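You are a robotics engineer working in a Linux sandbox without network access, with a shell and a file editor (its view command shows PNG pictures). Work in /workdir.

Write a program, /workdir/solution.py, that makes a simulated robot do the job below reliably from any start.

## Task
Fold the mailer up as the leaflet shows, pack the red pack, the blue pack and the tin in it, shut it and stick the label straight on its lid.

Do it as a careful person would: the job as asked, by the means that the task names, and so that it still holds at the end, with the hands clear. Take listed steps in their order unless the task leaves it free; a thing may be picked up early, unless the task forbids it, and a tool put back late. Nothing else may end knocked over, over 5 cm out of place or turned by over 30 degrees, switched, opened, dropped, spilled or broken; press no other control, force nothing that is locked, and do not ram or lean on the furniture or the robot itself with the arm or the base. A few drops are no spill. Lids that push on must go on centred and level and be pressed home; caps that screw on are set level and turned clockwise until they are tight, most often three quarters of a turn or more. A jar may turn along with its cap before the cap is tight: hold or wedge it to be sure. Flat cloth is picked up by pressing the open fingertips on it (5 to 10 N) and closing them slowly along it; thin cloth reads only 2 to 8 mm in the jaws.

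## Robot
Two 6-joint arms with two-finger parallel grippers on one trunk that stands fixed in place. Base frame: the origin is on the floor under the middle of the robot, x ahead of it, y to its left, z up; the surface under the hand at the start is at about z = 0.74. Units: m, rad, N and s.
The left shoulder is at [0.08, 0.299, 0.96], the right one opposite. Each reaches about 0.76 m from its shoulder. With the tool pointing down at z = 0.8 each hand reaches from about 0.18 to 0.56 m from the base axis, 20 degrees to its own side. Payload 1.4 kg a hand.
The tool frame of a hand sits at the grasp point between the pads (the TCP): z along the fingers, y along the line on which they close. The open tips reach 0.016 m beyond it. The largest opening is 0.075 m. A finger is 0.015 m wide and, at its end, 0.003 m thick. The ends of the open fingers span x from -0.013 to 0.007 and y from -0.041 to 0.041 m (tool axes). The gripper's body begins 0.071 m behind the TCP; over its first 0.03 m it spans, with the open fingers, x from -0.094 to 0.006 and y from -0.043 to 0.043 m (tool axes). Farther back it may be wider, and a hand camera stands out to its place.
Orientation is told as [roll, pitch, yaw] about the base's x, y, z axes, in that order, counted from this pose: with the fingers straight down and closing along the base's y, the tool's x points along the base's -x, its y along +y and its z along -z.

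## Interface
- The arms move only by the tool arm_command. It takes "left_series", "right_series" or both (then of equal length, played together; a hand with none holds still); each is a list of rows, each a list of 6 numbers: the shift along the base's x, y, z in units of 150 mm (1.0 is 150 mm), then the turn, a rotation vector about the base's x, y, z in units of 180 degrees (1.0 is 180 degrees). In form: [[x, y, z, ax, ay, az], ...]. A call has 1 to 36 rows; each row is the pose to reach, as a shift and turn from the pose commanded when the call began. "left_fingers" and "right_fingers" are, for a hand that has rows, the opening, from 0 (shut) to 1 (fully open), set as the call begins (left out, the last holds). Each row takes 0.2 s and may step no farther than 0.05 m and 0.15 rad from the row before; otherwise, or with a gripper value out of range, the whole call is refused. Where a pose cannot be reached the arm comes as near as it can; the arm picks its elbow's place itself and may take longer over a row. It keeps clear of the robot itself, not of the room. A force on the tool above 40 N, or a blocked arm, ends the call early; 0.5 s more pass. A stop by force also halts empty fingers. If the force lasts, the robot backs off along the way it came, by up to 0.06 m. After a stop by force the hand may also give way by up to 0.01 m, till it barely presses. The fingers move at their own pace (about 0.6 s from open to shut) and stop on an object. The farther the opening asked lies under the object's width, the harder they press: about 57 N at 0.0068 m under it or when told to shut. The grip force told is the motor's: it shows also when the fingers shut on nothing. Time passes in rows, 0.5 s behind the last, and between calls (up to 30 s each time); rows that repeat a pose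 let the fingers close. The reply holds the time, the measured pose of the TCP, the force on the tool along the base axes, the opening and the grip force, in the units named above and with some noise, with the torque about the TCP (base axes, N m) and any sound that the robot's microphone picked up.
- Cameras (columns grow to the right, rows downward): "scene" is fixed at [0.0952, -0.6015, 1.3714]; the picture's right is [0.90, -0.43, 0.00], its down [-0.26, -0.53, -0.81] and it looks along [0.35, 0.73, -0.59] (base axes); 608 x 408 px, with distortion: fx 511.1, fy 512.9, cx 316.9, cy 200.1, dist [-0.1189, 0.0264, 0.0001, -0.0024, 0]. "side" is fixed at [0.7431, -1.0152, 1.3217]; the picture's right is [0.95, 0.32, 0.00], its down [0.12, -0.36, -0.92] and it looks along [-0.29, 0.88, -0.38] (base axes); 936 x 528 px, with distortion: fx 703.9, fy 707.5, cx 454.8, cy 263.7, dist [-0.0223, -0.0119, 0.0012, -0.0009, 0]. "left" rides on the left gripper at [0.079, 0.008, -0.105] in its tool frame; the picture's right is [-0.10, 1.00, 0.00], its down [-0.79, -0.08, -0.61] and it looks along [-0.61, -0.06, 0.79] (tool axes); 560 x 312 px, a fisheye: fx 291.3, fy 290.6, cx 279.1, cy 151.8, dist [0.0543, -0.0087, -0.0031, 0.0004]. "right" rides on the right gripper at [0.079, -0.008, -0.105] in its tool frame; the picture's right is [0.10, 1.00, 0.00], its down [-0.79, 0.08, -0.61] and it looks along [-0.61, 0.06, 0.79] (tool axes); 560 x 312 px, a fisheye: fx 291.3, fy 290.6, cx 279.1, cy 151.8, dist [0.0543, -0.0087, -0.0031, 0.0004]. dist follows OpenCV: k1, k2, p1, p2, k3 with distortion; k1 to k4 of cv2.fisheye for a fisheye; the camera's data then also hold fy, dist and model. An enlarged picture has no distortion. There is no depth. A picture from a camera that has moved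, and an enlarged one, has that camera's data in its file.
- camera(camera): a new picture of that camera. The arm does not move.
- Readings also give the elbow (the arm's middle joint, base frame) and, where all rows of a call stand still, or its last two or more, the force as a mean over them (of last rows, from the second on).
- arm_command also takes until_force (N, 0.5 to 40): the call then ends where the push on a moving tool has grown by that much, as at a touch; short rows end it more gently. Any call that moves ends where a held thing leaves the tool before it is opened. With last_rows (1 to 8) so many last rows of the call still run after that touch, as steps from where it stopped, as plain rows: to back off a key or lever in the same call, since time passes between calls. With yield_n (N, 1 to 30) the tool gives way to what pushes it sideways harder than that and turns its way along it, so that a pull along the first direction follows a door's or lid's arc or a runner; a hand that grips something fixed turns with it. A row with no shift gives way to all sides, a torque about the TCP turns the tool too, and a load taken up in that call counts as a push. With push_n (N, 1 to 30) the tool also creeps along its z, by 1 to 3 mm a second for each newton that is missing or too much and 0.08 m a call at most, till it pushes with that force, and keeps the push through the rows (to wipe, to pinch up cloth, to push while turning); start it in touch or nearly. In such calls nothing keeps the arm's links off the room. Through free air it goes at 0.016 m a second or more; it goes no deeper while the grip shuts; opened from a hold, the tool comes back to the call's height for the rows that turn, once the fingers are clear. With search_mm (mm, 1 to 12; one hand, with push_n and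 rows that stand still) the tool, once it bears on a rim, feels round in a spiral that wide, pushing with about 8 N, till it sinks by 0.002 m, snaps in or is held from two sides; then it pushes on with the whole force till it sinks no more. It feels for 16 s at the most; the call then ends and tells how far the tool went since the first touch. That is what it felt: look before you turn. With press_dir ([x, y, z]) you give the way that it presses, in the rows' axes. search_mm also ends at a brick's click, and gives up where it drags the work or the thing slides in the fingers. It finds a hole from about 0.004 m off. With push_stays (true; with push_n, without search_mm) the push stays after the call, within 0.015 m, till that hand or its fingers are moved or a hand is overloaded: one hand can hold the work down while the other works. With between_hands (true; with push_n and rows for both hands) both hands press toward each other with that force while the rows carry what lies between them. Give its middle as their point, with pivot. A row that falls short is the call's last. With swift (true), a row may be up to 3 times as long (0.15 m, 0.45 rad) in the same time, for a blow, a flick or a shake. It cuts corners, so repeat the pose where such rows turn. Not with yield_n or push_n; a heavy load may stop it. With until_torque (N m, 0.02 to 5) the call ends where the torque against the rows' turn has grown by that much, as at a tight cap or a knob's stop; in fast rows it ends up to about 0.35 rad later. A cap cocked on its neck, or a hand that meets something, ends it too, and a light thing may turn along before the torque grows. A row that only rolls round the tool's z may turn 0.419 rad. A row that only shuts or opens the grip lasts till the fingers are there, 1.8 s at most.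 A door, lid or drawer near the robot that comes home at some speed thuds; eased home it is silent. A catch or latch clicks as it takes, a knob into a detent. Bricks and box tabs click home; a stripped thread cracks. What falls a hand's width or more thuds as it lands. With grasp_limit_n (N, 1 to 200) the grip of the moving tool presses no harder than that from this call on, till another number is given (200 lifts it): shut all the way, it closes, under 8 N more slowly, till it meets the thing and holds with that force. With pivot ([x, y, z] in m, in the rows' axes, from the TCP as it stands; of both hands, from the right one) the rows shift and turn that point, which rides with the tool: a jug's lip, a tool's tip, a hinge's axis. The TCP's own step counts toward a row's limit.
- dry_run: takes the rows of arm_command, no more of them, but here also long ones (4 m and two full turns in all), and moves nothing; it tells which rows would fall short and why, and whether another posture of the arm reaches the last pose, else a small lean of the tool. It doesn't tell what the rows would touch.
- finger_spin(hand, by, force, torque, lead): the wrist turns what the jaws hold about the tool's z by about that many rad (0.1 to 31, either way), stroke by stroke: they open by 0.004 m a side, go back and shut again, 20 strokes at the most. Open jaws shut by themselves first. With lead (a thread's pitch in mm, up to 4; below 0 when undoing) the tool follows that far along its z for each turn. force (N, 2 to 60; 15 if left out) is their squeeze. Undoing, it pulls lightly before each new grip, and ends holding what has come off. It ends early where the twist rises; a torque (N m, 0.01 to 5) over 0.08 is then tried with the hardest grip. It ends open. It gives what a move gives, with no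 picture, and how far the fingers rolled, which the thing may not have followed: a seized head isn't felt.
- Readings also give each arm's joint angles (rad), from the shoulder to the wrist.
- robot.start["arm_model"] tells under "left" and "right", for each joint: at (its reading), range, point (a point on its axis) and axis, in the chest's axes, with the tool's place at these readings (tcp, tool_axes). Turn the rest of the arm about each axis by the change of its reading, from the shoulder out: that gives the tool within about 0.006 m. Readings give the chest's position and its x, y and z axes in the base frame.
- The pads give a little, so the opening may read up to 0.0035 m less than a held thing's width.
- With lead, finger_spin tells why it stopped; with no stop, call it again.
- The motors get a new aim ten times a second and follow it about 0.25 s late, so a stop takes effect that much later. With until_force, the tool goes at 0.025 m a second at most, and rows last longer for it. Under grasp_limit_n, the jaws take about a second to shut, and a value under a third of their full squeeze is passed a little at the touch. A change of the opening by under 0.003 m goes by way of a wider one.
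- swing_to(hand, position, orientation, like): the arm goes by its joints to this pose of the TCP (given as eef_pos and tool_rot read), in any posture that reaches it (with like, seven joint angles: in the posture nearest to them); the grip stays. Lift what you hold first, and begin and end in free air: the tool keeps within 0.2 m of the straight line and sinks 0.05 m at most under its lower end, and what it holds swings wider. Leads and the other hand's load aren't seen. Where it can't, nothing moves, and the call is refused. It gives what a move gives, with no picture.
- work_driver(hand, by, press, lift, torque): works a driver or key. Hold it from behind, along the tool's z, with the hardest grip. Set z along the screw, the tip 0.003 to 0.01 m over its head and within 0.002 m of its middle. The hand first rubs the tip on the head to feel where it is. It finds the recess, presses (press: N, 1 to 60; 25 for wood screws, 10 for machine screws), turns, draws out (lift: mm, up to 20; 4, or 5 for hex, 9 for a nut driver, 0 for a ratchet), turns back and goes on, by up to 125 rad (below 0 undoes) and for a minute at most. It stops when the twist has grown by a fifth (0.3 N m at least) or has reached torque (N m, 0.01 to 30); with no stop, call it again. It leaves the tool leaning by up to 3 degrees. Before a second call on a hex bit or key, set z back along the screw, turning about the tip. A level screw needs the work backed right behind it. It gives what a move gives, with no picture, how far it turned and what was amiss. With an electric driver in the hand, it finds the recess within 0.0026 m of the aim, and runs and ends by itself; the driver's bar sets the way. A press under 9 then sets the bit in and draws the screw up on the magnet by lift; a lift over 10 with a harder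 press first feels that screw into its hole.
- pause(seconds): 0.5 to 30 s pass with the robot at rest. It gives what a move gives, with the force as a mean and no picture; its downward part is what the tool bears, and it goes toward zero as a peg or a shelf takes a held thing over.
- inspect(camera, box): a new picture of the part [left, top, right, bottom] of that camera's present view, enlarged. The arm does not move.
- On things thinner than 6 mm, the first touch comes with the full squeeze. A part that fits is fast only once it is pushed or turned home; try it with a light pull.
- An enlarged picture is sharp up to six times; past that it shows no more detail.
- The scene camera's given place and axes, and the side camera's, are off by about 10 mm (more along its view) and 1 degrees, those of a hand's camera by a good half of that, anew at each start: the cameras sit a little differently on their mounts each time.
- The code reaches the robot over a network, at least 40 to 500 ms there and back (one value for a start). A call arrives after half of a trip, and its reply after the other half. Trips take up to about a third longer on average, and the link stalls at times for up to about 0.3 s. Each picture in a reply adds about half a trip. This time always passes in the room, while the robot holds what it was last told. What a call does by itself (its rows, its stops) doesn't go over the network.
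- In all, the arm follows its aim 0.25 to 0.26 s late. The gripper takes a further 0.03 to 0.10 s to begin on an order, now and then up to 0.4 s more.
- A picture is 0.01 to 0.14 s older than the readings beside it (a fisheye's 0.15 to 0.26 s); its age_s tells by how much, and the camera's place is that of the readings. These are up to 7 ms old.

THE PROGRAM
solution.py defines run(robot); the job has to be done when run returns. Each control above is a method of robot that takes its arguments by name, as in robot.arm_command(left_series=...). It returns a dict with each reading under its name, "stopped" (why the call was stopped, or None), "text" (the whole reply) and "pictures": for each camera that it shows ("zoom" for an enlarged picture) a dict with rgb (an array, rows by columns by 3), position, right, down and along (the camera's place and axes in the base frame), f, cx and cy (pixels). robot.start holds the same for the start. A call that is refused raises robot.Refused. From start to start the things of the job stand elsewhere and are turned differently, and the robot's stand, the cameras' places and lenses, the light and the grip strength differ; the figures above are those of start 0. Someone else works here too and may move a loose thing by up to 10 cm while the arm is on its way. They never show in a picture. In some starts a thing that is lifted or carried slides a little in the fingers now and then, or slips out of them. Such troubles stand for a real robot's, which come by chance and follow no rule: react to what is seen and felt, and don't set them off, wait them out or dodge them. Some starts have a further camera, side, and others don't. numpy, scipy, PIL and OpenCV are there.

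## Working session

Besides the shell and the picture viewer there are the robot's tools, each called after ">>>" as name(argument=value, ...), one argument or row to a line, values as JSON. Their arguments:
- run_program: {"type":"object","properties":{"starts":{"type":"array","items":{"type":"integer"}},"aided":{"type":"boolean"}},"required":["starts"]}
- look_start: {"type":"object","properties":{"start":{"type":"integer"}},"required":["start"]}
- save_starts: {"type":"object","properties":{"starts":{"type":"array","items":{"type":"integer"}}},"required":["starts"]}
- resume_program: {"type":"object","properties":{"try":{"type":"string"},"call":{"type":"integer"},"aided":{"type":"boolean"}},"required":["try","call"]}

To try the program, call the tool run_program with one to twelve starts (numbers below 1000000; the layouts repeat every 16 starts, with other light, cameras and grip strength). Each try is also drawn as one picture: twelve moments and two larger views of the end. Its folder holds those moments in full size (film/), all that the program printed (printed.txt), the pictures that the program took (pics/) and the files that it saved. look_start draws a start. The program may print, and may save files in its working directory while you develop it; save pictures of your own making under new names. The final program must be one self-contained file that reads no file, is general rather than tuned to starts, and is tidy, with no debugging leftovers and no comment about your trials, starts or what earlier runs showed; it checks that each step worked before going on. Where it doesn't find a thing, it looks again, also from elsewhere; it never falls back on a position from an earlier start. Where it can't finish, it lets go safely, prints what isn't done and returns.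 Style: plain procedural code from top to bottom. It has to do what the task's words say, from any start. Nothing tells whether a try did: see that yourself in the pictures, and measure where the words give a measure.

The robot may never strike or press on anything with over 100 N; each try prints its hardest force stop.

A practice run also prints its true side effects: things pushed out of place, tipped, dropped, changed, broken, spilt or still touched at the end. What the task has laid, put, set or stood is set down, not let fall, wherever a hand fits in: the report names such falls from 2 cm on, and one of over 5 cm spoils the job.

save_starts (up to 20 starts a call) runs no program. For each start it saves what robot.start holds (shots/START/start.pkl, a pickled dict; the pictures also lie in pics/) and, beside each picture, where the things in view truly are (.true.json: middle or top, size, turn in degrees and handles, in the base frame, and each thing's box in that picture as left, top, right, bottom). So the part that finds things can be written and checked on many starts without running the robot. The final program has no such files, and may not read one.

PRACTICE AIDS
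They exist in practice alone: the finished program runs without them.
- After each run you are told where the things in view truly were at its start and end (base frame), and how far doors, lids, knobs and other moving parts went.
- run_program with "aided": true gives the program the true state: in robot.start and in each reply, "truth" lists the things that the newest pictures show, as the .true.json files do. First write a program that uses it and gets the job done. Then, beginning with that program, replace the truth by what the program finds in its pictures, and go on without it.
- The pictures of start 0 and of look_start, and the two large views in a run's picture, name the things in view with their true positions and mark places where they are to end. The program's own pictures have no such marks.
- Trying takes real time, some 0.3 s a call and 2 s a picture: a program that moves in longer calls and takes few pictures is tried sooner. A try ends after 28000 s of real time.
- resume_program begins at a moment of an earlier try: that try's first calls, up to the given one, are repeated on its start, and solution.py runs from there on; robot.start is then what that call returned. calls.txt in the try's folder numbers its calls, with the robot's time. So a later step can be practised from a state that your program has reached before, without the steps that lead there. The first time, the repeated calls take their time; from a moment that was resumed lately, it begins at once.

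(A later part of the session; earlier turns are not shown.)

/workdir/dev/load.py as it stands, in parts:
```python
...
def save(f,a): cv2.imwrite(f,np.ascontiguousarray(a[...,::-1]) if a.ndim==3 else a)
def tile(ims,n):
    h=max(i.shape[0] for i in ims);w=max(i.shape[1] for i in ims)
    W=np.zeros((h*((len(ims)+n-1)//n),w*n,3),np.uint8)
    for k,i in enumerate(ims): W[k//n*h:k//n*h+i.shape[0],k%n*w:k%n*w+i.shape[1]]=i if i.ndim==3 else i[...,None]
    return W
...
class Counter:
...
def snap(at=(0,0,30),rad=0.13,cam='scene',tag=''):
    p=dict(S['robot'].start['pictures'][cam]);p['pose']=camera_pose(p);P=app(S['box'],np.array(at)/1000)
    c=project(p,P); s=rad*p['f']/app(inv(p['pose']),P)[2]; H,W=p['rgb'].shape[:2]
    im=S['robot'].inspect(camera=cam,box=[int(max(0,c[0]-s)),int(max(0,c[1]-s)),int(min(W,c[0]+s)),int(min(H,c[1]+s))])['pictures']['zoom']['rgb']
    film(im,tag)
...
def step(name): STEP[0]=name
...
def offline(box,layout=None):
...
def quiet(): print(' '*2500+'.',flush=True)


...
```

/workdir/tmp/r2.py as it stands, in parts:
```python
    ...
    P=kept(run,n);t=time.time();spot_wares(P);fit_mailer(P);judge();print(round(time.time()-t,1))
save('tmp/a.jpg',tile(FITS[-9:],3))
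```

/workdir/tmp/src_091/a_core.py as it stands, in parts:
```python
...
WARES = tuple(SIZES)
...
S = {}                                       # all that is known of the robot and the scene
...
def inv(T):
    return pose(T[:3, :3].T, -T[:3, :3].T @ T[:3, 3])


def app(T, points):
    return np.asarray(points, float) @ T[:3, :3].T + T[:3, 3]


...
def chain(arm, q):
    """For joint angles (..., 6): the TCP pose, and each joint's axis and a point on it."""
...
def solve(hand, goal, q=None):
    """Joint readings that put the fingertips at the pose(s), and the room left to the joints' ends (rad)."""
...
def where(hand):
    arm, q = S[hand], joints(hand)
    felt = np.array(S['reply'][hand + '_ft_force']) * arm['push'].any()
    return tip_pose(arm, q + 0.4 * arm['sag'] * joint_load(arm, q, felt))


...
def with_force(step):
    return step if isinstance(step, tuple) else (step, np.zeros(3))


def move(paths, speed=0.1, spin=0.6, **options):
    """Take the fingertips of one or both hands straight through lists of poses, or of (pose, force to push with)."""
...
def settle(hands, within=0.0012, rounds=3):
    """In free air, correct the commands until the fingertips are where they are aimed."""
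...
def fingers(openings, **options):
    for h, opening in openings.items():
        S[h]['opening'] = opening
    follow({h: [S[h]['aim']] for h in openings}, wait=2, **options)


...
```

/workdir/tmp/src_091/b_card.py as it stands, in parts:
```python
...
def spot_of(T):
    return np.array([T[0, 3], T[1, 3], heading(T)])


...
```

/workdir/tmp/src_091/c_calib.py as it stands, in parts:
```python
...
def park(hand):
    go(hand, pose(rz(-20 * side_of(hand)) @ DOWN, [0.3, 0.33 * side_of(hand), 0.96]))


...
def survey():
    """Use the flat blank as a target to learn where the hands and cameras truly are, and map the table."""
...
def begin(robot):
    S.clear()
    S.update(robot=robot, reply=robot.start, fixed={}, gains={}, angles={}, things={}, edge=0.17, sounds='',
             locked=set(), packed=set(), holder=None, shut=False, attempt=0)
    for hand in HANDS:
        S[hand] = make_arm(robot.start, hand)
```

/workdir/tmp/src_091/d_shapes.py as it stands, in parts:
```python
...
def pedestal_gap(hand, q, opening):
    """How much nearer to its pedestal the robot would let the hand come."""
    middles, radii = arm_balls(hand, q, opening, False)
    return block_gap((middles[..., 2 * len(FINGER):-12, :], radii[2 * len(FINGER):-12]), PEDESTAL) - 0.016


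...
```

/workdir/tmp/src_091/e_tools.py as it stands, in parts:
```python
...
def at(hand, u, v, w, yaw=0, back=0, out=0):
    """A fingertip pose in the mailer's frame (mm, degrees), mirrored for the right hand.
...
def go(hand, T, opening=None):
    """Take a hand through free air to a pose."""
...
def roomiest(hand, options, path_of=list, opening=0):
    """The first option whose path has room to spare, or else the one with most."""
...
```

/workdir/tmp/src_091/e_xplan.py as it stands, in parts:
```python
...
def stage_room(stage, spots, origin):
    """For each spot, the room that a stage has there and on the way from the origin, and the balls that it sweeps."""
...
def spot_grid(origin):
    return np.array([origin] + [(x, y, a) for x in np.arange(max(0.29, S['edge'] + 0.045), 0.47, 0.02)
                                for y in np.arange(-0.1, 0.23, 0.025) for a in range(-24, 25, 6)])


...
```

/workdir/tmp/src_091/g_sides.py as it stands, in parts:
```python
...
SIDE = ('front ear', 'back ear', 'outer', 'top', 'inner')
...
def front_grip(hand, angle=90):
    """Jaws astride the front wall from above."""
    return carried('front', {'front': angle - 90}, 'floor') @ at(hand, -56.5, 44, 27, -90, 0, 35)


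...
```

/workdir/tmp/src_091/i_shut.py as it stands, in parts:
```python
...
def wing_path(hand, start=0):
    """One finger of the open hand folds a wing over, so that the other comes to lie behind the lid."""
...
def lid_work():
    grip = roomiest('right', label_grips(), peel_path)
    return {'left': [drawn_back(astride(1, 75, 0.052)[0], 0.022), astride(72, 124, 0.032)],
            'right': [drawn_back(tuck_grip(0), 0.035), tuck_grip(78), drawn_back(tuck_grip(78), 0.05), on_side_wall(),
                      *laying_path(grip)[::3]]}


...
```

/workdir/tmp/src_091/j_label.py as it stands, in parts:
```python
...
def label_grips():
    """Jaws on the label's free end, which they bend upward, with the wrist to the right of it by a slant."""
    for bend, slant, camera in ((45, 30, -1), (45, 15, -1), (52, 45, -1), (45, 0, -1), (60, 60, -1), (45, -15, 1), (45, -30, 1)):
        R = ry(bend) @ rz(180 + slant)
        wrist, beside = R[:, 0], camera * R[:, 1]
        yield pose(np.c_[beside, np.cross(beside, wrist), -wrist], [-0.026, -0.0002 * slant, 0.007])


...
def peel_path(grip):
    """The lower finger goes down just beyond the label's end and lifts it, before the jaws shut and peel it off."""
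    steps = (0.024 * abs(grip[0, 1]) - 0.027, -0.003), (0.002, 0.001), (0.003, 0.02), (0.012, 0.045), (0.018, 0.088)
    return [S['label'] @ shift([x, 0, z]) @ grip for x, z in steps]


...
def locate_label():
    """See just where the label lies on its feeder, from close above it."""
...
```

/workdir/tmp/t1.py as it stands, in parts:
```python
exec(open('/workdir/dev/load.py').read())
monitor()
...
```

```bash
cd /workdir && cat > tmp/t3.py <<'EOF'
exec(open('/workdir/dev/load.py').read())
fs=sorted(glob.glob('runs/092_start103/pics/*.png'))
sel=[f for f in fs if 500<=int(f.split('/')[-1][:3])<=552]
print([f.split('/')[-1] for f in sel])
ims=[]
for f in sel[-9:]:
    im=cv2.imread(f)[...,::-1].copy();cv2.putText(im,f.split('/')[-1],(4,18),0,.6,(255,0,0),2);ims.append(im)
save('tmp/a.jpg',tile(ims,3))
print(open(sel[-1][:-4]+'.json').read()[:600])
EOF
python3 tmp/t3.py; grep -c swing_to runs/092*/calls.txt; grep -n swing_to runs/092_start103/calls.txt | tr '\n' ';'; grep -n "park" -A8 src/c_calib.py | head -30
```

```text
['518_left.png', '519_right.png', '520_scene.png', '524_right.png', '533_scene.png', '546_left.png', '547_right.png', '548_scene.png', '550_left.png', '551_right.png', '552_scene.png']
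{"position": [0.4443, -0.6071, 1.5082], "right": [0.9977, 0.0677, 0.0], "down": [0.0483, -0.712, -0.7005], "along": [-0.0474, 0.6989, -0.7136], "f": 427.5, "cx": 316.9, "cy": 200.1, "fy": 429.0, "dist": [-0.1189, 0.0264, 0.0001, -0.0024, 0], "model": "radial", "age_s": 0.032}
runs/092_start100/calls.txt:2
runs/092_start101/calls.txt:5
runs/092_start102/calls.txt:6
runs/092_start103/calls.txt:4
runs/092_start104/calls.txt:2
runs/092_start105/calls.txt:2
runs/092_start106/calls.txt:5
runs/092_start107/calls.txt:13
runs/092_start108/calls.txt:4
runs/092_start109/calls.txt:2
runs/092_start110/calls.txt:2
runs/092_start111/calls.txt:0
306:306 608.1 s swing_to;308:308 612.8 s swing_to;488:488 959.6 s swing_to;494:494 968.7 s swing_to;11:def park(hand):
12-    go(hand, pose(rz(-20 * side_of(hand)) @ DOWN, [0.3, 0.33 * side_of(hand), 0.96]))
13-
14-
15-def find_blank():
16-    """The blank's rough pose from any other camera, where the scene camera does not show it."""
17-    for camera in [c for c in ('side', *HANDS) if c in S['robot'].start['pictures']]:
18-        box, share = match_blank(look(camera))
19-        if share > 0.5:
--
92:    park(other(hand))
93-    for T in survey_poses(hand, 8):
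94-        go(hand, T, 0.075)
95-        keep_still()
96-        picture = look(hand)
97-        fits = [(*sight_blank(picture, box, (30, 16, 8, 4, 2)), box) for box in (S['box'], match_blank(picture, S['box'])[0])]
98-        C, weights, support, box = max(fits, key=lambda fit: fit[2])
99-        print([fit[2] for fit in fits], end=' ')  #DEV
100-        pictures.append(picture)
```

View /workdir/tmp/a.jpg

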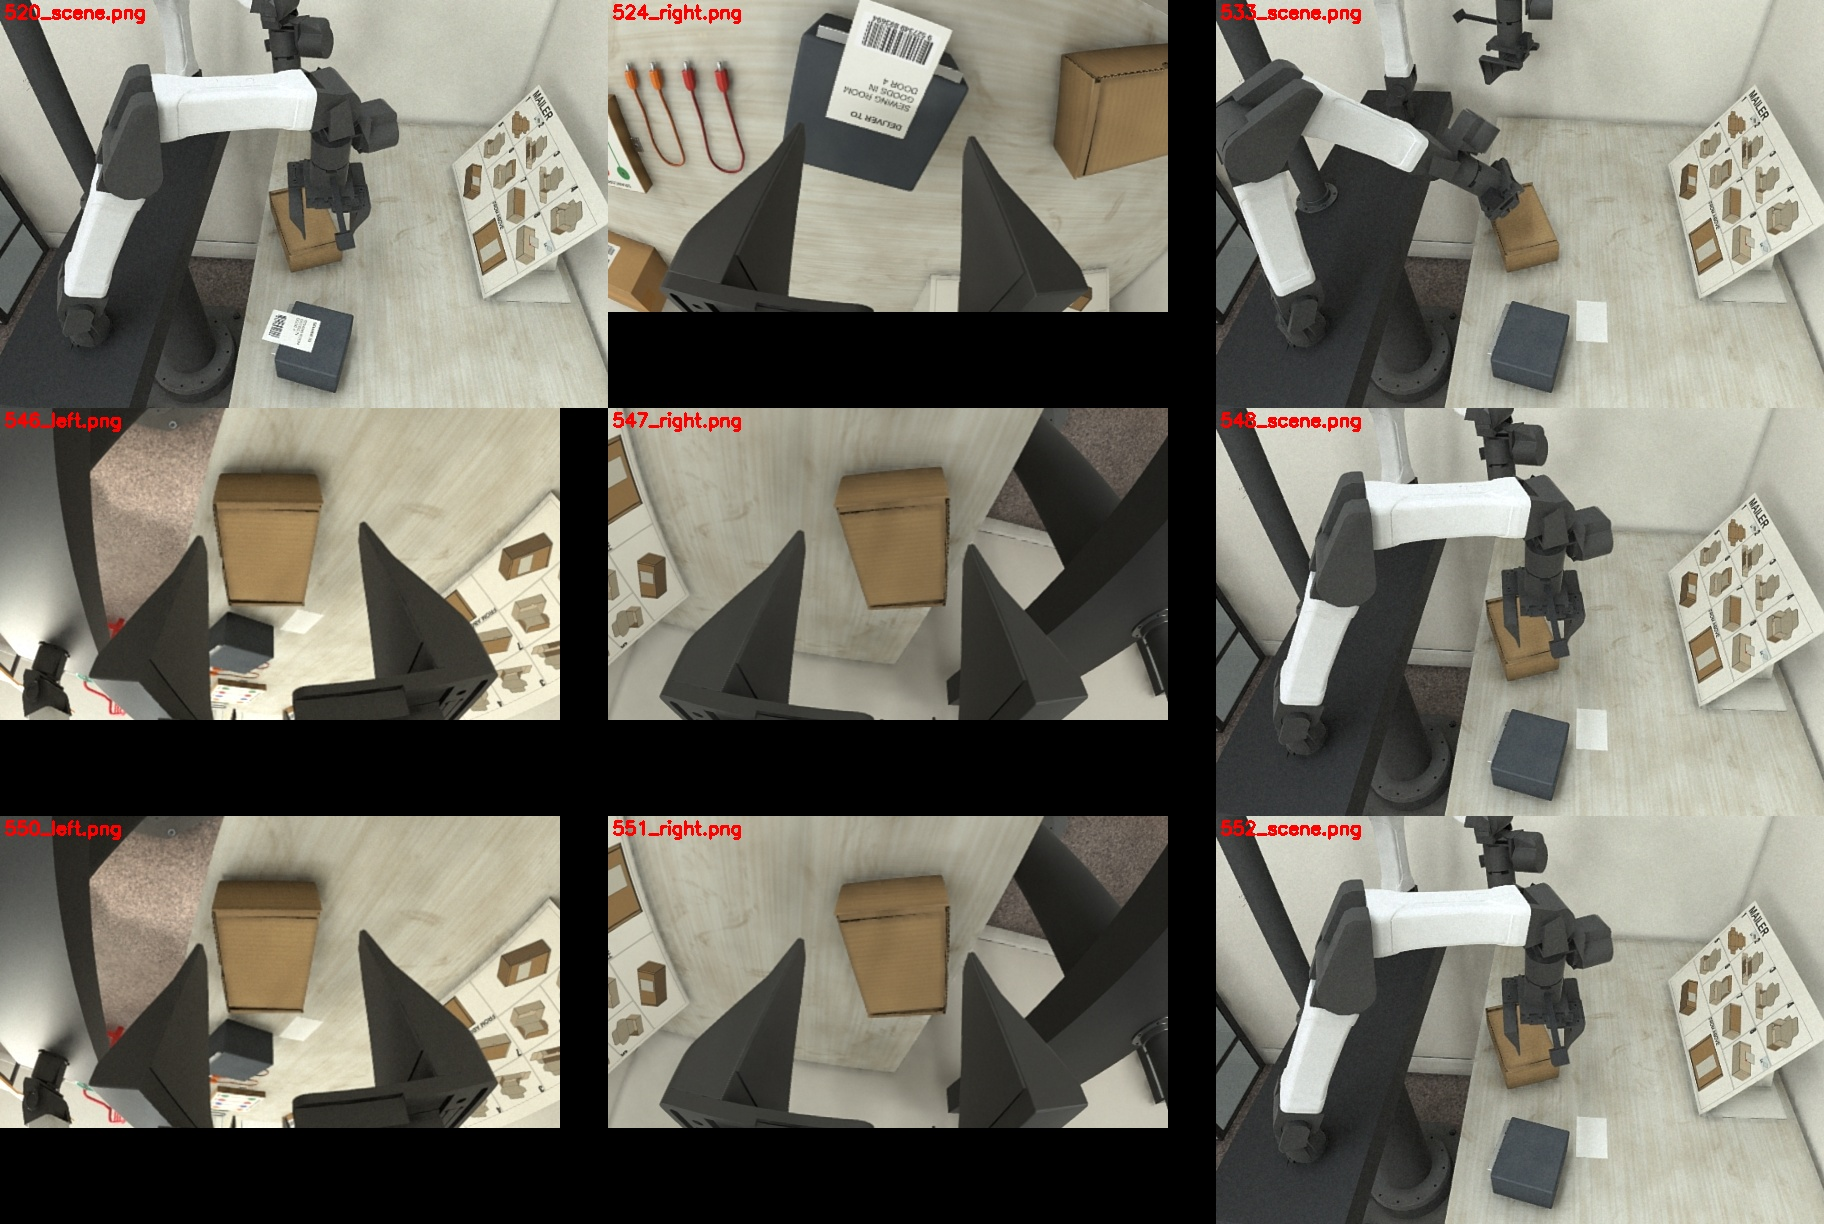

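```bash
cd /workdir && for f in runs/09[01]*/printed.txt runs/08*/printed.txt; do awk -v f=$f '/label contrast/{p=1} p&&/stopped|Trouble|at label/{print f": "substr($0,1,420)}' $f; done | tail -14; python3 - <<'EOF'
import json,glob
for f in glob.glob('/workdir/shots/7/pics/*.true.json'):
    for t in json.load(open(f))['things']:
        if 'label' in t['name']: print(t)
EOF
cat > tmp/t3.py <<'EOF'
import cv2,numpy as np
a=cv2.imread('runs/092_start103/pics/524_right.png')[0:200,160:380];b=cv2.imread('runs/092_start103/pics/520_scene.png')[290:400,250:371]
cv2.imwrite('tmp/a.jpg',np.hstack([cv2.resize(a,(660,600),interpolation=cv2.INTER_CUBIC),cv2.resize(b,(660,600),interpolation=cv2.INTER_CUBIC)]))
EOF
python3 tmp/t3.py; grep -h "THING label\|label err\|^ *label " runs/091*/printed.txt | head -30; sed -n 140,200p dev/load.py
```

```text
runs/090_start26/printed.txt:    at label call 435 l at [-39.  346.5 217.7] aim [-37. 346. 218.] F [ 1. -0.  1.] r at [  0.5 -15.2 153.7] aim [  2. -15. 155.] F [ 3.  1. -1.]
runs/090_start26/printed.txt: Trouble: the label was not found
runs/090_start26/printed.txt:    at label call 476 l at [-39.7 348.2 217.6] aim [-36. 346. 218.] F [ 0. -0.  1.] r at [ -96.5 -202.7  198.2] aim [ -96. -204.  198.] F [ 2.  1. -0.]
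runs/090_start26/printed.txt: Trouble: the label is not where it was
runs/090_start26/printed.txt:    at label call 508 l at [-38.5 347.6 217.4] aim [-36. 346. 218.] F [ 1. -1.  1.] r at [   6.7 -205.9  197.2] aim [   6. -206.  198.] F [2. 0. 1.]
runs/091_start32/printed.txt:    [call 451] {'stopped': 'stopped in row 2 (right hand): the force on the tool passed its limit at 40 N (the readings are from after the stop); the commanded pose is now the measured one'}
runs/091_start32/printed.txt: Trouble: stopped in row 2 (right hand): the force on the tool passed its limit at 40 N (the readings are from after the stop); the commanded pose is now the measured one
runs/091_start32/printed.txt:    at label call 451 l at [-11.9 314.4 221.2] aim [-12. 314. 221.] F [ 0.  0. -1.] r at [  20.6 -293.9   93.1] aim [  21. -294.   93.] F [ 1. -0.  0.]
runs/088_start19/printed.txt: Trouble: the label is not seen on the lid
runs/088_start19/printed.txt: Trouble: the label is not seen on the lid
runs/088_start19/printed.txt: Trouble: the label is not seen on the lid
runs/088_start19/printed.txt: Trouble: the label is not seen on the lid
runs/088_start25/printed.txt:    [call 473] {'stopped': 'stopped in row 21 (left hand): the force on the tool passed its limit at 40 N (the readings are from after the stop); the commanded pose is now the measured one'}
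runs/088_start25/printed.txt: Trouble: stopped in row 21 (left hand): the force on the tool passed its limit at 40 N (the readings are from after the stop); the commanded pose is now the measured one
{'name': 'label', 'centre': [0.386, -0.252, 0.815], 'size': [0.06, 0.088, 0.0], 'yaw': -103.0, 'tilt': 0, 'foot_top_z': [0.814, 0.816], 'box': [472, 398, 588, 450]}
{'name': 'label', 'centre': [0.386, -0.252, 0.815], 'size': [0.06, 0.088, 0.0], 'yaw': -103.0, 'tilt': 0, 'foot_top_z': [0.814, 0.816], 'box': [186, 294, 246, 346]}
{'name': 'label', 'centre': [0.386, -0.252, 0.815], 'size': [0.06, 0.088, 0.0], 'yaw': -103.0, 'tilt': 0, 'foot_top_z': [0.814, 0.816], 'box': [64, 94, 112, 168]}
{'name': 'label', 'centre': [0.386, -0.252, 0.815], 'size': [0.06, 0.088, 0.0], 'yaw': -103.0, 'tilt': 0, 'foot_top_z': [0.814, 0.816], 'box': [-59, 147, -19, 189]}
   label contrast 94.32898
   label contrast 101.8564
OBS 462 label err [-1.   1.4  0.4] 0.98 back=92/-178 wingL=93/93 wingR=92/93 lid=90/nan tuck=90/nan
   label contrast 103.01485
   label contrast 113.87882
   label contrast 92.57006
   label contrast 71.8085
   label contrast 102.3755
   label contrast 105.20991
   label contrast 108.46527
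   label contrast 102.67401
    set_wall(WALLY[i]);S['things'].update(leaflet=(shift([FOOT[i]+.2,.1,.8]),np.array([.2,.25,.15])))

def peek(tag,hand='right'):
    P=where(hand)[:3,3] if tag!='end' else app(S['box'],[0,0,.06]);film(look(hand)['rgb'],tag);l=[t for t in S['robot'].truth or [] if t['name']=='label']
    snap(app(inv(S['box']),P)*1000,.09,'side',tag);print('  ',tag,tip(hand),'w%.1f'%(S['reply'][hand+'_width']*1000),[{k:v for k,v in t.items() if k not in('name','box')} for t in l])
def true_label(i):
    l=shot(i)[1]['label'];S['label']=S.get('gauge',np.eye(4))@pose(rz(wrap(l['yaw']+90,180)),l['centre'])

def start_pictures(i):
    """dev: a start's pictures, placed on the true blank"""
    st,T=shot(i);begin(Ideal(st));S['box']=truth_state(T.values())[0];Ideal.camera=lambda s,camera:s.start
    P=[look(c) for c in('scene','left','right')]
    for p in P:
        unhidden(p);p['pose'],_,p['support']=sight_blank(p,S['box'],(36,18,8,4,2) if p['camera']!='scene' else (18,8,4,2))
    return P,T
FITS=[]
def show_fit(views,bodies,share):
    for v in views:
        im=np.uint8(np.clip(v['rgb']*np.where(v['clear']>0,1,.5)[...,None],0,255));im[...,2]=np.where(v['shown']>127,0,im[...,2])
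        im[cv2.morphologyEx(silhouette(v,bodies),cv2.MORPH_GRADIENT,np.ones((2,2)))>0]=(0,0,255)
        im=np.ascontiguousarray(im.transpose(1,0,2));cv2.putText(im,'%d %.2f'%(len(FITS),share),(4,16),0,.55,(255,0,0),2);FITS.append(im)
LEAST=-1;KEPT=[0];SHADOW=False
def keep(tag,pictures):
    KEPT[0]+=1;P=[{k:v for k,v in p.items() if k not in('smooth','unhidden')} for p in pictures]
    pickle.dump((tag,STEP[0],P,{k:v for k,v in S.items() if k!='robot'},S['robot'].truth,S['robot'].start if tag=='survey' else None),open('kept_%03d.pkl'%S['robot'].n,'wb'))
def judge():
    M,a=truth_state(S['robot'].truth);A=S['angles'];names=[n for n in A if n not in S['locked']]
    if M is None: print('OBS',STEP[0],spot_of(S['box'])*[1000,1000,1],'%.2f'%S['share'],{n:round(A[n]) for n in names});return
    d=spot_of(inv(S.get('gauge',np.eye(4))@M)@S['box'])*[1000,1000,1]
    print('OBS',S['robot'].n,STEP[0],'err',d.round(1),'%.2f'%S['share'],' '.join(f"{n.replace(' ear ','E').replace(' ','')}={A[n]:.0f}/{a.get(n,np.nan):.0f}" for n in names),flush=True)
    if SHADOW and np.linalg.norm(d/[6,6,3])>1: print('   SUBSTITUTED');true_box()
def judge_thing(name):
    for t in S['robot'].truth or []:
        if t['name']==name: print('   seen',name,wrap(spot_of(inv(S.get('gauge',np.eye(4))@pose(rz((t['yaw']+90*(name=='label'))*(name!='tin')),t['centre']))@(S['label'] if name=='label' else S['things'][name][0]))*[1000,1000,1],180).round(1))
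def judge_packed():
    print('   packed',[(t['name'],(app(inv(S['box'])@S.get('gauge',np.eye(4)),t['centre'])*1000).round(),round(wrap(t['yaw']-heading(S['box']),180)),t.get('tilt')) for t in S['robot'].truth or [] if t['name'] in WARES])
def troubled():
    print('   at',STEP[0],'call',S['robot'].n,tip('left'),tip('right'));tell('   ');snap(rad=.2,tag=STEP[0])
    TROUBLES.append(STEP[0])
    if len(TROUBLES)>globals().get('MAXT',3): worst();quiet();quiet();raise SystemExit
TROUBLES=[]
def full(robot):
    begin(Counter(robot));monitor();step('survey');globals()['show_fit']=lambda *a:None
    try:
        if persist(survey,[]):
            M=truth_state(robot.start.get('truth'))[0]
            if M is not None: S['gauge']=S['box']@inv(M);print('gauge',spot_of(inv(M)@S['box'])*[1000,1000,1]);S['robot'].truth=robot.start['truth'];judge_thing('label')
            print('edge',S['edge'],'foot',S['things']['leaflet'][0][0,3]-.2);work_through(STEPS[1:globals().get('UPTO',99)])
    except SystemExit: return
    except Exception: import traceback;print(traceback.format_exc())
    worst();quiet();quiet()

def kept(run,n):
    tag,st,P,d,tr,start=pickle.load(open(glob.glob(f'/workdir/runs/{run}*/kept_{n:03d}.pkl')[0],'rb'));S.clear();S.update(d);S['robot']=Ideal(start or {});S.setdefault('wall',.485);S['robot'].truth=tr;S['robot'].n=n;step(st);return P

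def batch(robot,primaries=2):
    """dev: later starts only fill a slot while a first one is still running"""
    d='/workdir/tmp/live/';first=all(time.time()-os.path.getmtime(f)<240 for f in glob.glob(d+'*'));me=d+str(os.getpid())+os.path.basename(os.getcwd());open(me+('.run' if first else '.fill'),'w')
    if not first:
        plain=Counter.__getattr__
        def g(s,k):
```

View /workdir/tmp/a.jpg

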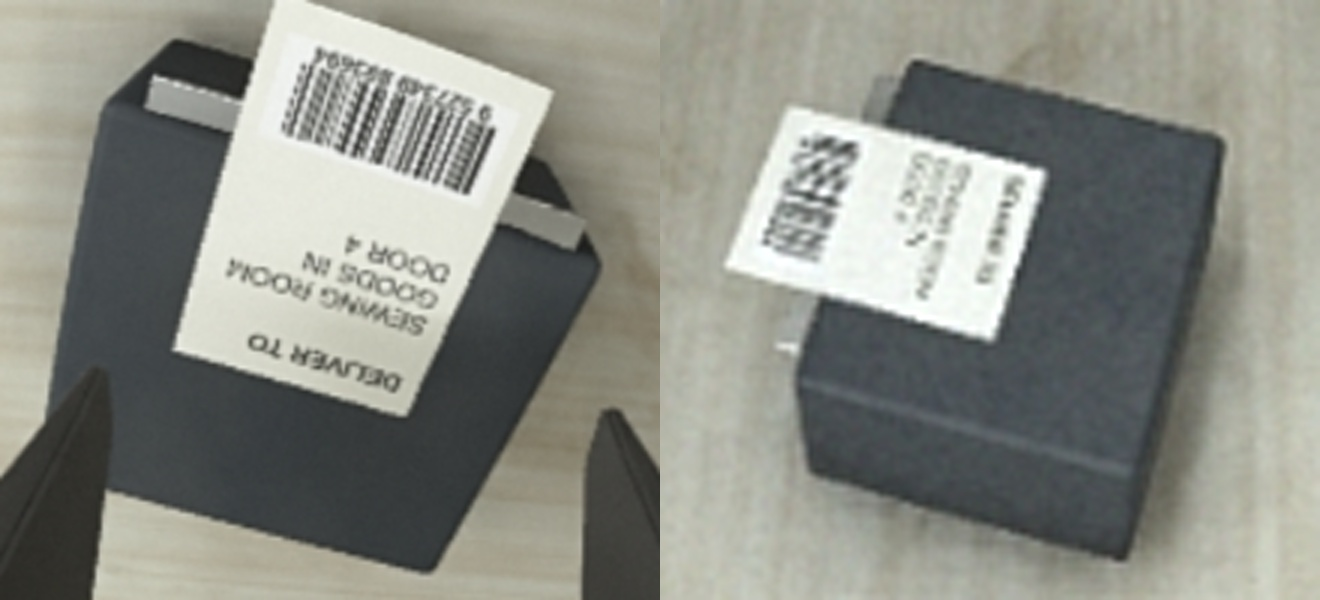

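```bash
cd /workdir && awk '/MARK shut_lid/{p=1} p' runs/091_start32/printed.txt | cut -c1-220 | head -24; sed -n 444,453p runs/091_start32/calls.txt; echo; awk '/MARK shut_lid/{p=1} p' runs/088_start19/printed.txt | cut -c1-220 | head -12; grep -h "seen label" runs/091*/printed.txt | tr '\n' ' '; for s in 100 101 102 104 105 106 107 108 109 110 111; do echo -n "$s: "; tail -42 runs/092_start$s/calls.txt | awk '/pause/{p=1} p{printf "%s:%.1f ", substr($4,1,2), $2-t} {t=$2}' | cut -c1-110; echo; done
```

```text
MARK shut_lid call 442 t=777.7 real=1652
   label contrast 101.8564
   seen label [ 0.5 -0.2  0.8]
   roomiest label right -2
   [call 451] {'stopped': 'stopped in row 2 (right hand): the force on the tool passed its limit at 40 N (the readings are from after the stop); the commanded pose is now the measured one'}
Trouble: stopped in row 2 (right hand): the force on the tool passed its limit at 40 N (the readings are from after the stop); the commanded pose is now the measured one
   at label call 451 l at [-11.9 314.4 221.2] aim [-12. 314. 221.] F [ 0.  0. -1.] r at [  20.6 -293.9   93.1] aim [  21. -294.   93.] F [ 1. -0.  0.]
    box d(-1 -2 0.9) z741 tilt 0 {'top L': 84, 'front ear R': 90, 'back ear R': 90, 'outer R': 90, 'top R': 94, 'inner R': 86, 'wing R': 93, 'back': 91, 'front': 89}
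OBS 462 label err [-1.   1.4  0.4] 0.98 back=92/-178 wingL=93/93 wingR=92/93 lid=90/nan tuck=90/nan
   label contrast 103.01485
   seen label [-0.5 -0.3  0.8]
   roomiest label right -2
   feeder 1.0 0.0 96.9943
OBS 492 stick err [0.8 0.5 0.1] 0.81 back=92/-178 wingL=93/93 wingR=92/93 lid=90/nan tuck=90/nan
   on lid [-6.98 -3.51  0.  ] 63.044888
MARK stick_label call 492 t=862.6 real=1802
MARK press_label call 498 t=885.2 real=1828
The mailer is folded, packed, shut and labelled.
  tight: back first l/room=2 back first l/blue pack=4 label r/feeder=-5 stick r/room=0
                                                                                                                                                                                                                            
                                                                                                                                                                                                                            
444 784.6 s arm_command
445 785.8 s pause
446 785.9 s camera
447 792.2 s arm_command
448 793.0 s arm_command
449 794.2 s arm_command
450 795.2 s arm_command
451 796.2 s arm_command
452 796.3 s inspect
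453 797.2 s swing_to

MARK shut_lid call 466 t=801.1 real=1242
   label contrast 90.412415
   seen label [ 0.5 -0.5 -1.2]
   roomiest label right -12
   [call 472] {'right hand out of reach, approached as far as the arm can': "row 17 (row 17: the arm would meet the robot's body; short by 0.004 m and 0.07 rad)"}
   [call 474] {'right hand out of reach, approached as far as the arm can': "row 1 (row 1: the arm would meet the robot's body; short by 0.008 m and 0.087 rad)"}
   [call 476] {'right hand out of reach, approached as far as the arm can': "row 1 (row 1: the arm would meet the robot's body; short by 0.009 m and 0.087 rad)"}
   [call 478] {'right hand out of reach, approached as far as the arm can': "row 1 (row 1: the arm would meet the robot's body; short by 0.009 m and 0.07 rad)"}
MARK stick_label call 495 t=851.6 real=1322
OBS 500 press err [ 0.4  2.3 -0.3] 0.81 back=97/164 wingL=93/91 wingR=96/93 lid=107/nan tuck=77/nan
   on lid [  8.69 -20.6    5.  ] 28.992035
Trouble: the label is not seen on the lid
   seen label [19.6  3.4  4.7]    seen label [ 0.1 -0.3 -1.3]    seen label [-0.   1.7  1.8]    seen label [ 0.5 -0.2  0.8]    seen label [-0.5 -0.3  0.8]    seen label [-4.   1.8  0.1]    seen label [2.4 2.  0.1]    seen label [ 2.2  0.8 -1.3]    seen label [0.1 2.7 1. ]    seen label [ 1.1 -1.2  0. ]    seen label [ 0.1  3.1 -3. ]    seen label [-0.9 -1.2 -2. ]    seen label [-1.8  3.7 -0.4]    seen label [2.3 1.9 0.6]    seen label [-0.3  2.1 -1.5]    seen label [ 1.5  0.8 -0.5]    seen label [-0.9  1.6 -1. ]    seen label [ 0.8  0.1 -1. ]    seen label [1.5 2.3 0. ]    seen label [3.2 0.  0. ] 100: pa:1.1 ca:0.2 ar:4.5 ar:0.9 ar:1.2 ar:1.7 ar:4.0 ar:2.5 ca:0.1 ar:1.2 ar:0.8 ar:0.9 ar:0.8 ar:2.9 ar:3.4 ar:1.

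101: 
102: 
104: pa:1.1 ca:0.1 ar:3.9 ar:1.2 ar:1.5 ar:4.0 ar:2.9 ca:0.1 ar:1.1 ar:0.9 ar:2.9 ar:3.5 ar:1.0 ar:1.5 ar:2.0 ar:6.

105: pa:1.2 ca:0.2 ar:5.0 ar:1.0 ar:0.9 ar:0.9 ar:1.4 ar:1.7 ar:4.1 ar:3.5 ca:0.2 ar:1.2 ar:1.1 ar:0.9 ar:0.9 ar:2.

106: pa:1.2 ca:0.3 ar:5.6 ar:1.3 ar:1.0 ar:1.7 ar:4.1 ar:2.4 ca:0.2 ar:1.3 ar:0.9 ar:1.0 ar:2.9 ar:3.6 ar:1.1 ar:1.

107: pa:1.2 ca:0.1 ar:3.7 ar:0.9 ar:0.8 ar:0.9 ar:1.2 ar:0.9 ar:1.2 ar:4.1 ar:2.2 ca:0.2 ar:1.1 ar:2.8 ar:3.5 ar:1.

108: pa:1.0 ca:0.0 ar:5.7 ar:0.9 ar:0.8 ar:0.7 ar:1.2 ar:1.6 ar:3.9 ar:2.6 ca:0.1 ar:1.0 ar:0.7 ar:0.8 ar:0.8 ar:2.

109: pa:1.2 ca:0.3 ar:6.5 ar:0.9 ar:1.0 ar:0.9 ar:1.4 ar:0.9 ar:1.4 ar:4.2 ar:2.6 ca:0.2 ar:1.4 ar:1.1 ar:1.0 ar:1.

110: pa:1.2 ca:0.2 ar:4.5 ar:0.9 ar:1.0 ar:1.3 ar:1.8 ar:4.1 ar:3.3 ca:0.2 ar:1.3 ar:0.9 ar:0.9 ar:1.0 ar:2.9 ar:3.

111: pa:1.0 ca:0.1 ar:3.6 ar:0.7 ar:0.8 ar:0.7 ar:1.2 ar:0.7 ar:1.2 ar:4.0 ar:3.7 ca:0.1 ar:1.0 ar:0.8 ar:0.7 ar:2.
```

```bash
cd /workdir && cat > tmp/t4.py <<'EOF'
exec(open('/workdir/dev/load.py').read())
def setup(layout,box):
    offline(box,layout)
    for n in WARES: S['things'].pop(n);S['packed'].add(n)
    S['angles'].update({f'{n} {l}':90 for n in SIDE for l in 'LR'});S['angles'].update({'front':90,'back':87.5,'wing L':92})
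setup(5,(.395,.033,19))
hand='right'
work=lid_work();work[hand]+=wing_path(hand)[::2]+[at(hand,32,62,108,90,0,42)]
for h in work:
    q,r=solve(h,[with_force(s)[0] for s in work[h]]);print(h);print(np.c_[q,r,1000*pedestal_gap(h,q,.03)])
print(S['right']['range'].T)
here=spot_of(S['box']);spots=spot_grid(here);grip=front_grip('left')
room,_=stage_room((S['angles'],{'left':[grip]*2},work),spots,here)
print(room[0]*1000)
for i in np.argsort(-room)[:8]: print(spots[i]*[100,100,1],room[i]*1000)
arm=S['right']
for e in (.2,.3,.35,.45,.6,.8,1,1.35):
    T,ax,p=chain(arm,np.array([0,.5,e,0,1.57,0]));print(e,np.linalg.norm(p[3]-p[1]))
EOF
python3 tmp/t4.py
```

```text
   roomiest  right -2
left
[[  0.43   0.69   1.06   1.21   1.05  -0.69   0.32 256.04]
 [  1.1    0.54   2.37  -0.62   2.29  -0.74   0.68  13.1 ]]
right
[[  0.21   0.91   1.09   1.27   0.49   1.32   0.27 285.44]
 [  0.27   0.77   2.11  -1.17   0.43   1.55   0.36 142.45]
 [  0.15   0.72   2.2   -1.15   0.31   1.5    0.28 135.77]
 [  0.35   0.72   1.61   0.53   0.93  -0.16   0.9  173.42]
 [  0.79   0.29   2.25  -0.13   1.89   1.9    0.16 115.17]
 [  0.83   0.36   2.41  -0.35   1.92   1.94   0.12  72.36]
 [  0.16   1.49   0.35   1.62   0.83   1.08  -1.43 311.07]
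 [  0.2    1.16   0.75   1.23   0.83   1.14   0.3  320.22]
 [  0.2    0.98   1.12   1.07   0.84   1.27   0.46 287.03]
 [  0.25   0.92   1.26   0.99   0.84   1.47   0.54 268.07]
 [  0.31   0.99   1.11   1.05   0.84   1.55   0.48 275.9 ]
 [  0.31   0.89   1.31   0.96   0.84   1.54   0.52 253.89]]
[[-2.58 -1.54  0.03 -1.54  0.03 -2.06]
 [ 3.02  2.06  3.05  1.54  3.11  2.06]]
-282.28191421270856
[39.  -2.5 12. ] 7.035723297849544
[39. -0. 12.] 5.630596708394405
[41.   2.5 12. ] 5.100472341523462
[41. -0. 12.] 4.459058106995188
[39.   2.5 12. ] -2.4033617371697105
[41.  5. 12.] -2.4916362913735703
[37.   7.5 18. ] -5.610141480996942
[37.  -7.5 18. ] -5.610212120552599
0.2 0.5160874770620676
0.3 0.5159645927434467
0.35 0.5154196408501378
0.45 0.5133644229356996
0.6 0.5078794654047649
0.8 0.49613444927905587
1 0.47943524712227353
1.35 0.438820613530129
```

```bash
cd /workdir && cat > solution.py <<'EOF'
LIMIT=330
exec(open('/workdir/dev/load.py').read())
def zoom(tag):
    cam='side' if 'side' in S['robot'].start['pictures'] else 'scene'
    snap(app(inv(S['box'])@S['label'],[-.02,0,.005])*1000,.06,cam,tag)
    L=inv(S['label']);l=[t for t in S['robot'].truth or [] if t['name']=='label']
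    print('  ',tag,(app(L,where('right')[:3,3])*1000).round(1),(L[:3,:3]@S['reply']['right_ft_force']).round(),'w%.1f'%(S['reply']['right_width']*1000),[(t['centre'],t['yaw'],t['tilt']) for t in l],flush=True)
def run(robot):
    begin(Counter(robot));step('survey');globals()['show_fit']=lambda *a:None;globals()['keep']=lambda *a:None
    try:
        survey();park('left');locate_label()
        grip=roomiest('right',label_grips(),peel_path);path=peel_path(grip)
        go('right',path[0],0.04);settle(['right']);move({'right':path[1:2]},speed=0.03);settle(['right'],rounds=1);zoom('40')
        for o in (.028,.016,.006,0):
            fingers({'right':o});zoom(str(o))
        move({'right':path[2:3]},speed=0.03);zoom('up')
    except Exception: import traceback;print(traceback.format_exc())
    quiet();quiet()
EOF
```

```text
(no output)
```

>>> run_program(
  starts=[103,32],
  aided=true,
)

```text
start 103: the program ran to its end; ended at 127 s after 74 calls; force stops 0; side effects: address label is still touched; picture: runs/093_start103/film.png
truly, at the start (base frame, m): mailer middle [0.412, 0.121, 0.741], turned -105.0 degrees; red pack middle [0.377, 0.404, 0.751], turned 148.0 degrees; mailer inside top [0.415, 0.12, 0.743], turned -105.0 degrees; blue pack middle [0.506, 0.407, 0.751], turned 56.0 degrees; tin middle [0.689, 0.348, 0.75], turned 22.0 degrees; label middle [0.386, -0.252, 0.815], turned -103.0 degrees; mailer right front ear middle [0.299, 0.03, 0.741], turned to -0.0 degrees (shut 90.0, open 0.0); mailer left front ear middle [0.362, 0.256, 0.741], turned to -0.0 degrees (shut 90.0, open 0.0); mailer right inner wall middle [0.361, -0.062, 0.741], turned to 0.0 degrees (shut 90.0, open 0.0); mailer right wall top middle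 [0.37, -0.031, 0.741], turned to 0.0 degrees (shut 90.0, open 0.0); mailer right outer wall middle [0.378, 0.0, 0.741], turned to -0.0 degrees (shut 90.0, open 0.0); mailer left wall top middle [0.453, 0.272, 0.741], turned to 0.0 degrees (shut 90.0, open 0.0); mailer left inner wall middle [0.462, 0.303, 0.741], turned to 0.0 degrees (shut 90.0, open 0.0); mailer left outer wall middle [0.445, 0.241, 0.741], turned to -0.0 degrees (shut 90.0, open 0.0); mailer front wall middle [0.329, 0.143, 0.741], turned to 0.0 degrees (shut 90.0, open 0.0); mailer right back ear middle [0.462, -0.015, 0.741], turned to 0.0 degrees (shut 90.0, open 0.0)
truly, at the end (base frame, m): mailer middle [0.412, 0.121, 0.741], turned -105.0 degrees; red pack middle [0.377, 0.404, 0.751], turned 148.0 degrees; mailer inside top [0.415, 0.12, 0.743], turned -105.0 degrees; blue pack middle [0.506, 0.407, 0.751], turned 56.0 degrees; tin middle [0.689, 0.348, 0.75], turned 22.0 degrees; label middle [0.39, -0.253, 0.834], turned -103.0 degrees; label feeder middle [0.424, -0.261, 0.777], turned -103.0 degrees; red cord tip middle [0.427, -0.414, 0.746], turned -90.0 degrees; mailer right inner wall middle [0.361, -0.062, 0.741], turned to 0.0 degrees (shut 90.0, open 0.0); mailer right wall top middle [0.37, -0.031, 0.741], turned to 0.0 degrees (shut 90.0, open 0.0); red cord tip middle [0.427, -0.456, 0.746], turned -90.0 degrees; mailer left front ear middle [0.362, 0.256, 0.741], turned to -0.0 degrees (shut 90.0, open 0.0); red drawcord middle [0.508, -0.435, 0.743]; mailer right outer wall middle [0.378, 0.0, 0.741], turned to -0.0 degrees (shut 90.0, open 0.0); mailer right back ear middle [0.462, -0.015, 0.741], turned to 0.0 degrees (shut 90.0, open 0.0); mailer left inner wall middle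 [0.462, 0.303, 0.741], turned to 0.0 degrees (shut 90.0, open 0.0)
truly, parts that move: mailer right front ear turns from 90 (shut) to 0 (open) degrees: -0 at the start, -0 to -0 on the way, -0 at the end; mailer left front ear turns from 90 (shut) to 0 (open) degrees: -0 at the start, -0 to -0 on the way, -0 at the end; mailer right inner wall turns from 90 (shut) to 0 (open) degrees: 0 at the start, 0 to 0 on the way, 0 at the end; mailer right wall top turns from 90 (shut) to 0 (open) degrees: 0 at the start, 0 to 0 on the way, 0 at the end; mailer right outer wall turns from 90 (shut) to 0 (open) degrees: -0 at the start, -0 to -0 on the way, -0 at the end; mailer left wall top turns from 90 (shut) to 0 (open) degrees: 0 at the start, 0 to 0 on the way, 0 at the end; mailer left inner wall turns from 90 (shut) to 0 (open) degrees: 0 at the start, 0 to 0 on the way, 0 at the end; mailer left outer wall turns from 90 (shut) to 0 (open) degrees: -0 at the start, -0 to -0 on the way, -0 at the end
                                                                                                                                                                                                                                                                                                                                                                                                                                                                                                                                                                                                                                                                                                                                                                                                                                                                                                                                                                                                                                                                                                                                                                                                                                                                                                                                                                                                                                       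                                                                                                                                                                                                                                                                                                                                                                                                                                                                                                                                                                                                                                                                                                                                                                                                                                                                                                                                                                                                                                                                                                                                                           .

start 32: the program ran to its end; ended at 115 s after 72 calls; force stops 0; side effects: address label is still touched; picture: runs/093_start32/film.png
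truly, at the start (base frame, m): mailer middle [0.351, -0.015, 0.741], turned -101.0 degrees; red pack middle [0.387, 0.348, 0.751], turned -72.0 degrees; mailer inside top [0.355, -0.016, 0.743], turned -101.0 degrees; blue pack middle [0.585, 0.233, 0.751], turned -167.0 degrees; tin middle [0.557, 0.364, 0.75], turned -134.0 degrees; label middle [0.494, -0.261, 0.815], turned -104.0 degrees; mailer front wall middle [0.268, 0.001, 0.741], turned to 0.0 degrees (shut 90.0, open 0.0); mailer right front ear middle [0.246, -0.114, 0.741], turned to -0.0 degrees (shut 90.0, open 0.0); mailer left inner wall middle [0.389, 0.17, 0.741], turned to 0.0 degrees (shut 90.0, open 0.0); mailer left wall top middle [0.383, 0.139, 0.741], turned to 0.0 degrees (shut 90.0, open 0.0); mailer right outer wall middle [0.327, -0.138, 0.741], turned to -0.0 degrees (shut 90.0, open 0.0); mailer left front ear middle [0.292, 0.116, 0.741], turned to -0.0 degrees (shut 90.0, open 0.0); mailer left outer wall middle [0.376, 0.107, 0.741], turned to -0.0 degrees (shut 90.0, open 0.0); mailer right wall top middle [0.32, -0.17, 0.741], turned to 0.0 degrees (shut 90.0, open 0.0); mailer right inner wall middle [0.314, -0.201, 0.741], turned to 0.0 degrees (shut 90.0, open 0.0); mailer right back ear middle [0.411, -0.147, 0.741], turned to 0.0 degrees (shut 90.0, open 0.0)
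truly, at the end (base frame, m): mailer middle [0.351, -0.015, 0.741], turned -101.0 degrees; red pack middle [0.387, 0.348, 0.751], turned -72.0 degrees; mailer inside top [0.355, -0.016, 0.743], turned -101.0 degrees; blue pack middle [0.585, 0.233, 0.751], turned -167.0 degrees; tin middle [0.557, 0.364, 0.75], turned -134.0 degrees; label middle [0.5, -0.262, 0.833], turned -103.0 degrees; label feeder middle [0.532, -0.27, 0.777], turned -104.0 degrees; mailer right lid wing middle [0.497, -0.153, 0.741], turned to 0.0 degrees (shut 90.0, open 0.0); mailer right back ear middle [0.411, -0.147, 0.741], turned to 0.0 degrees (shut 90.0, open 0.0); mailer right inner wall middle [0.314, -0.201, 0.741], turned to 0.0 degrees (shut 90.0, open 0.0); mailer right wall top middle [0.32, -0.17, 0.741], turned to 0.0 degrees (shut 90.0, open 0.0); mailer right outer wall middle [0.327, -0.138, 0.741], turned to -0.0 degrees (shut 90.0, open 0.0); mailer lid middle [0.518, -0.049, 0.741], turned to -0.0 degrees (shut 90.0, open 0.0); mailer back wall middle [0.435, -0.032, 0.741], turned to -0.0 degrees (shut 90.0, open 0.0); mailer tuck flap middle [0.596, -0.065, 0.741], turned to -0.0 degrees (shut 90.0, open 0.0); red drawcord middle [0.408, -0.485, 0.743]
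truly, parts that move: mailer front wall turns from 90 (shut) to 0 (open) degrees: 0 at the start, 0 to 0 on the way, 0 at the end; mailer right front ear turns from 90 (shut) to 0 (open) degrees: -0 at the start, -0 to -0 on the way, -0 at the end; mailer left inner wall turns from 90 (shut) to 0 (open) degrees: 0 at the start, 0 to 0 on the way, 0 at the end; mailer left wall top turns from 90 (shut) to 0 (open) degrees: 0 at the start, 0 to 0 on the way, 0 at the end; mailer right outer wall turns from 90 (shut) to 0 (open) degrees: -0 at the start, -0 to -0 on the way, -0 at the end; mailer left front ear turns from 90 (shut) to 0 (open) degrees: -0 at the start, -0 to -0 on the way, -0 at the end; mailer left outer wall turns from 90 (shut) to 0 (open) degrees: -0 at the start, -0 to -0 on the way, -0 at the end; mailer right wall top turns from 90 (shut) to 0 (open) degrees: 0 at the start, 0 to 0 on the way, 0 at the end
                                                                                                                                                                                                                                                                                                                                                                                                                                                                                                                                                                                                                                                                                                                                                                                                                                                                                                                                                                                                                                                                                                                                                                                                                                                                                                                                                                                                                                                                                                                 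                                                                                                                                                                                                                                                                                                                                                                                                                                                                                                                                                                                                                                                                                                                                                                                                                                                                                                                                                                                                                                                                                 .
```

```bash
cd /workdir; for s in 103 32; do grep -v "^ *\.$" runs/093_start$s/printed.txt | tail -9 | cut -c1-150; done; python3 -c "
import cv2,numpy as np
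a=[cv2.imread(f'runs/093_start{s}/myfilm0.jpg') for s in (103,32)]
cv2.imwrite('tmp/a.jpg',cv2.resize(np.vstack(a),None,fx=.62,fy=.62,interpolation=cv2.INTER_AREA))"
```

```text
   label contrast 105.648285
   seen label [-11.   -5.6  -1. ]
   roomiest survey right -2
   40 [-24.6  -0.2   6.5] [-0.  0. -2.] w40.0 [([0.386, -0.252, 0.815], -103.0, 0)]
   0.028 [-25.5  -0.2   6.1] [-1.  0. -1.] w28.2 [([0.386, -0.252, 0.817], -103.0, 0)]
   0.016 [-27.5   0.7   5.3] [-0.  0.  0.] w16.1 [([0.387, -0.252, 0.82], -103.0, 0)]
   0.006 [-26.8  -0.2   5.4] [ 1. -1.  0.] w6.2 [([0.388, -0.252, 0.823], -103.0, 0)]
   0 [-23.9  -0.4  10. ] [-2.  0. -0.] w0.2 [([0.39, -0.253, 0.826], -103.0, 0)]
   up [-22.2  -0.8  27.2] [-0.  1. -2.] w0.2 [([0.39, -0.253, 0.834], -103.0, 24)]
   label contrast 102.909935
   seen label [-1.5 -2.4  0. ]
   roomiest survey right -1
   40 [-24.   -0.4   7.7] [-1. -0.  0.] w40.0 [([0.494, -0.261, 0.815], -104.0, 0)]
   0.028 [-26.2  -1.    4.7] [-1. -0.  0.] w28.1 [([0.494, -0.261, 0.816], -104.0, 0)]
   0.016 [-28.9  -1.4   1.5] [-1.  0.  0.] w15.8 [([0.494, -0.261, 0.817], -104.0, 0)]
   0.006 [-25.9  -0.3   5.8] [-2. -0.  1.] w6.1 [([0.498, -0.261, 0.822], -103.0, 0)]
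   0 [-22.6   0.4  11.6] [-5. -1.  6.] w0.4 [([0.501, -0.262, 0.826], -103.0, 0)]
   up [-21.7  -1.1  28.1] [-1. -0. -1.] w0.4 [([0.5, -0.262, 0.833], -103.0, 22)]
```

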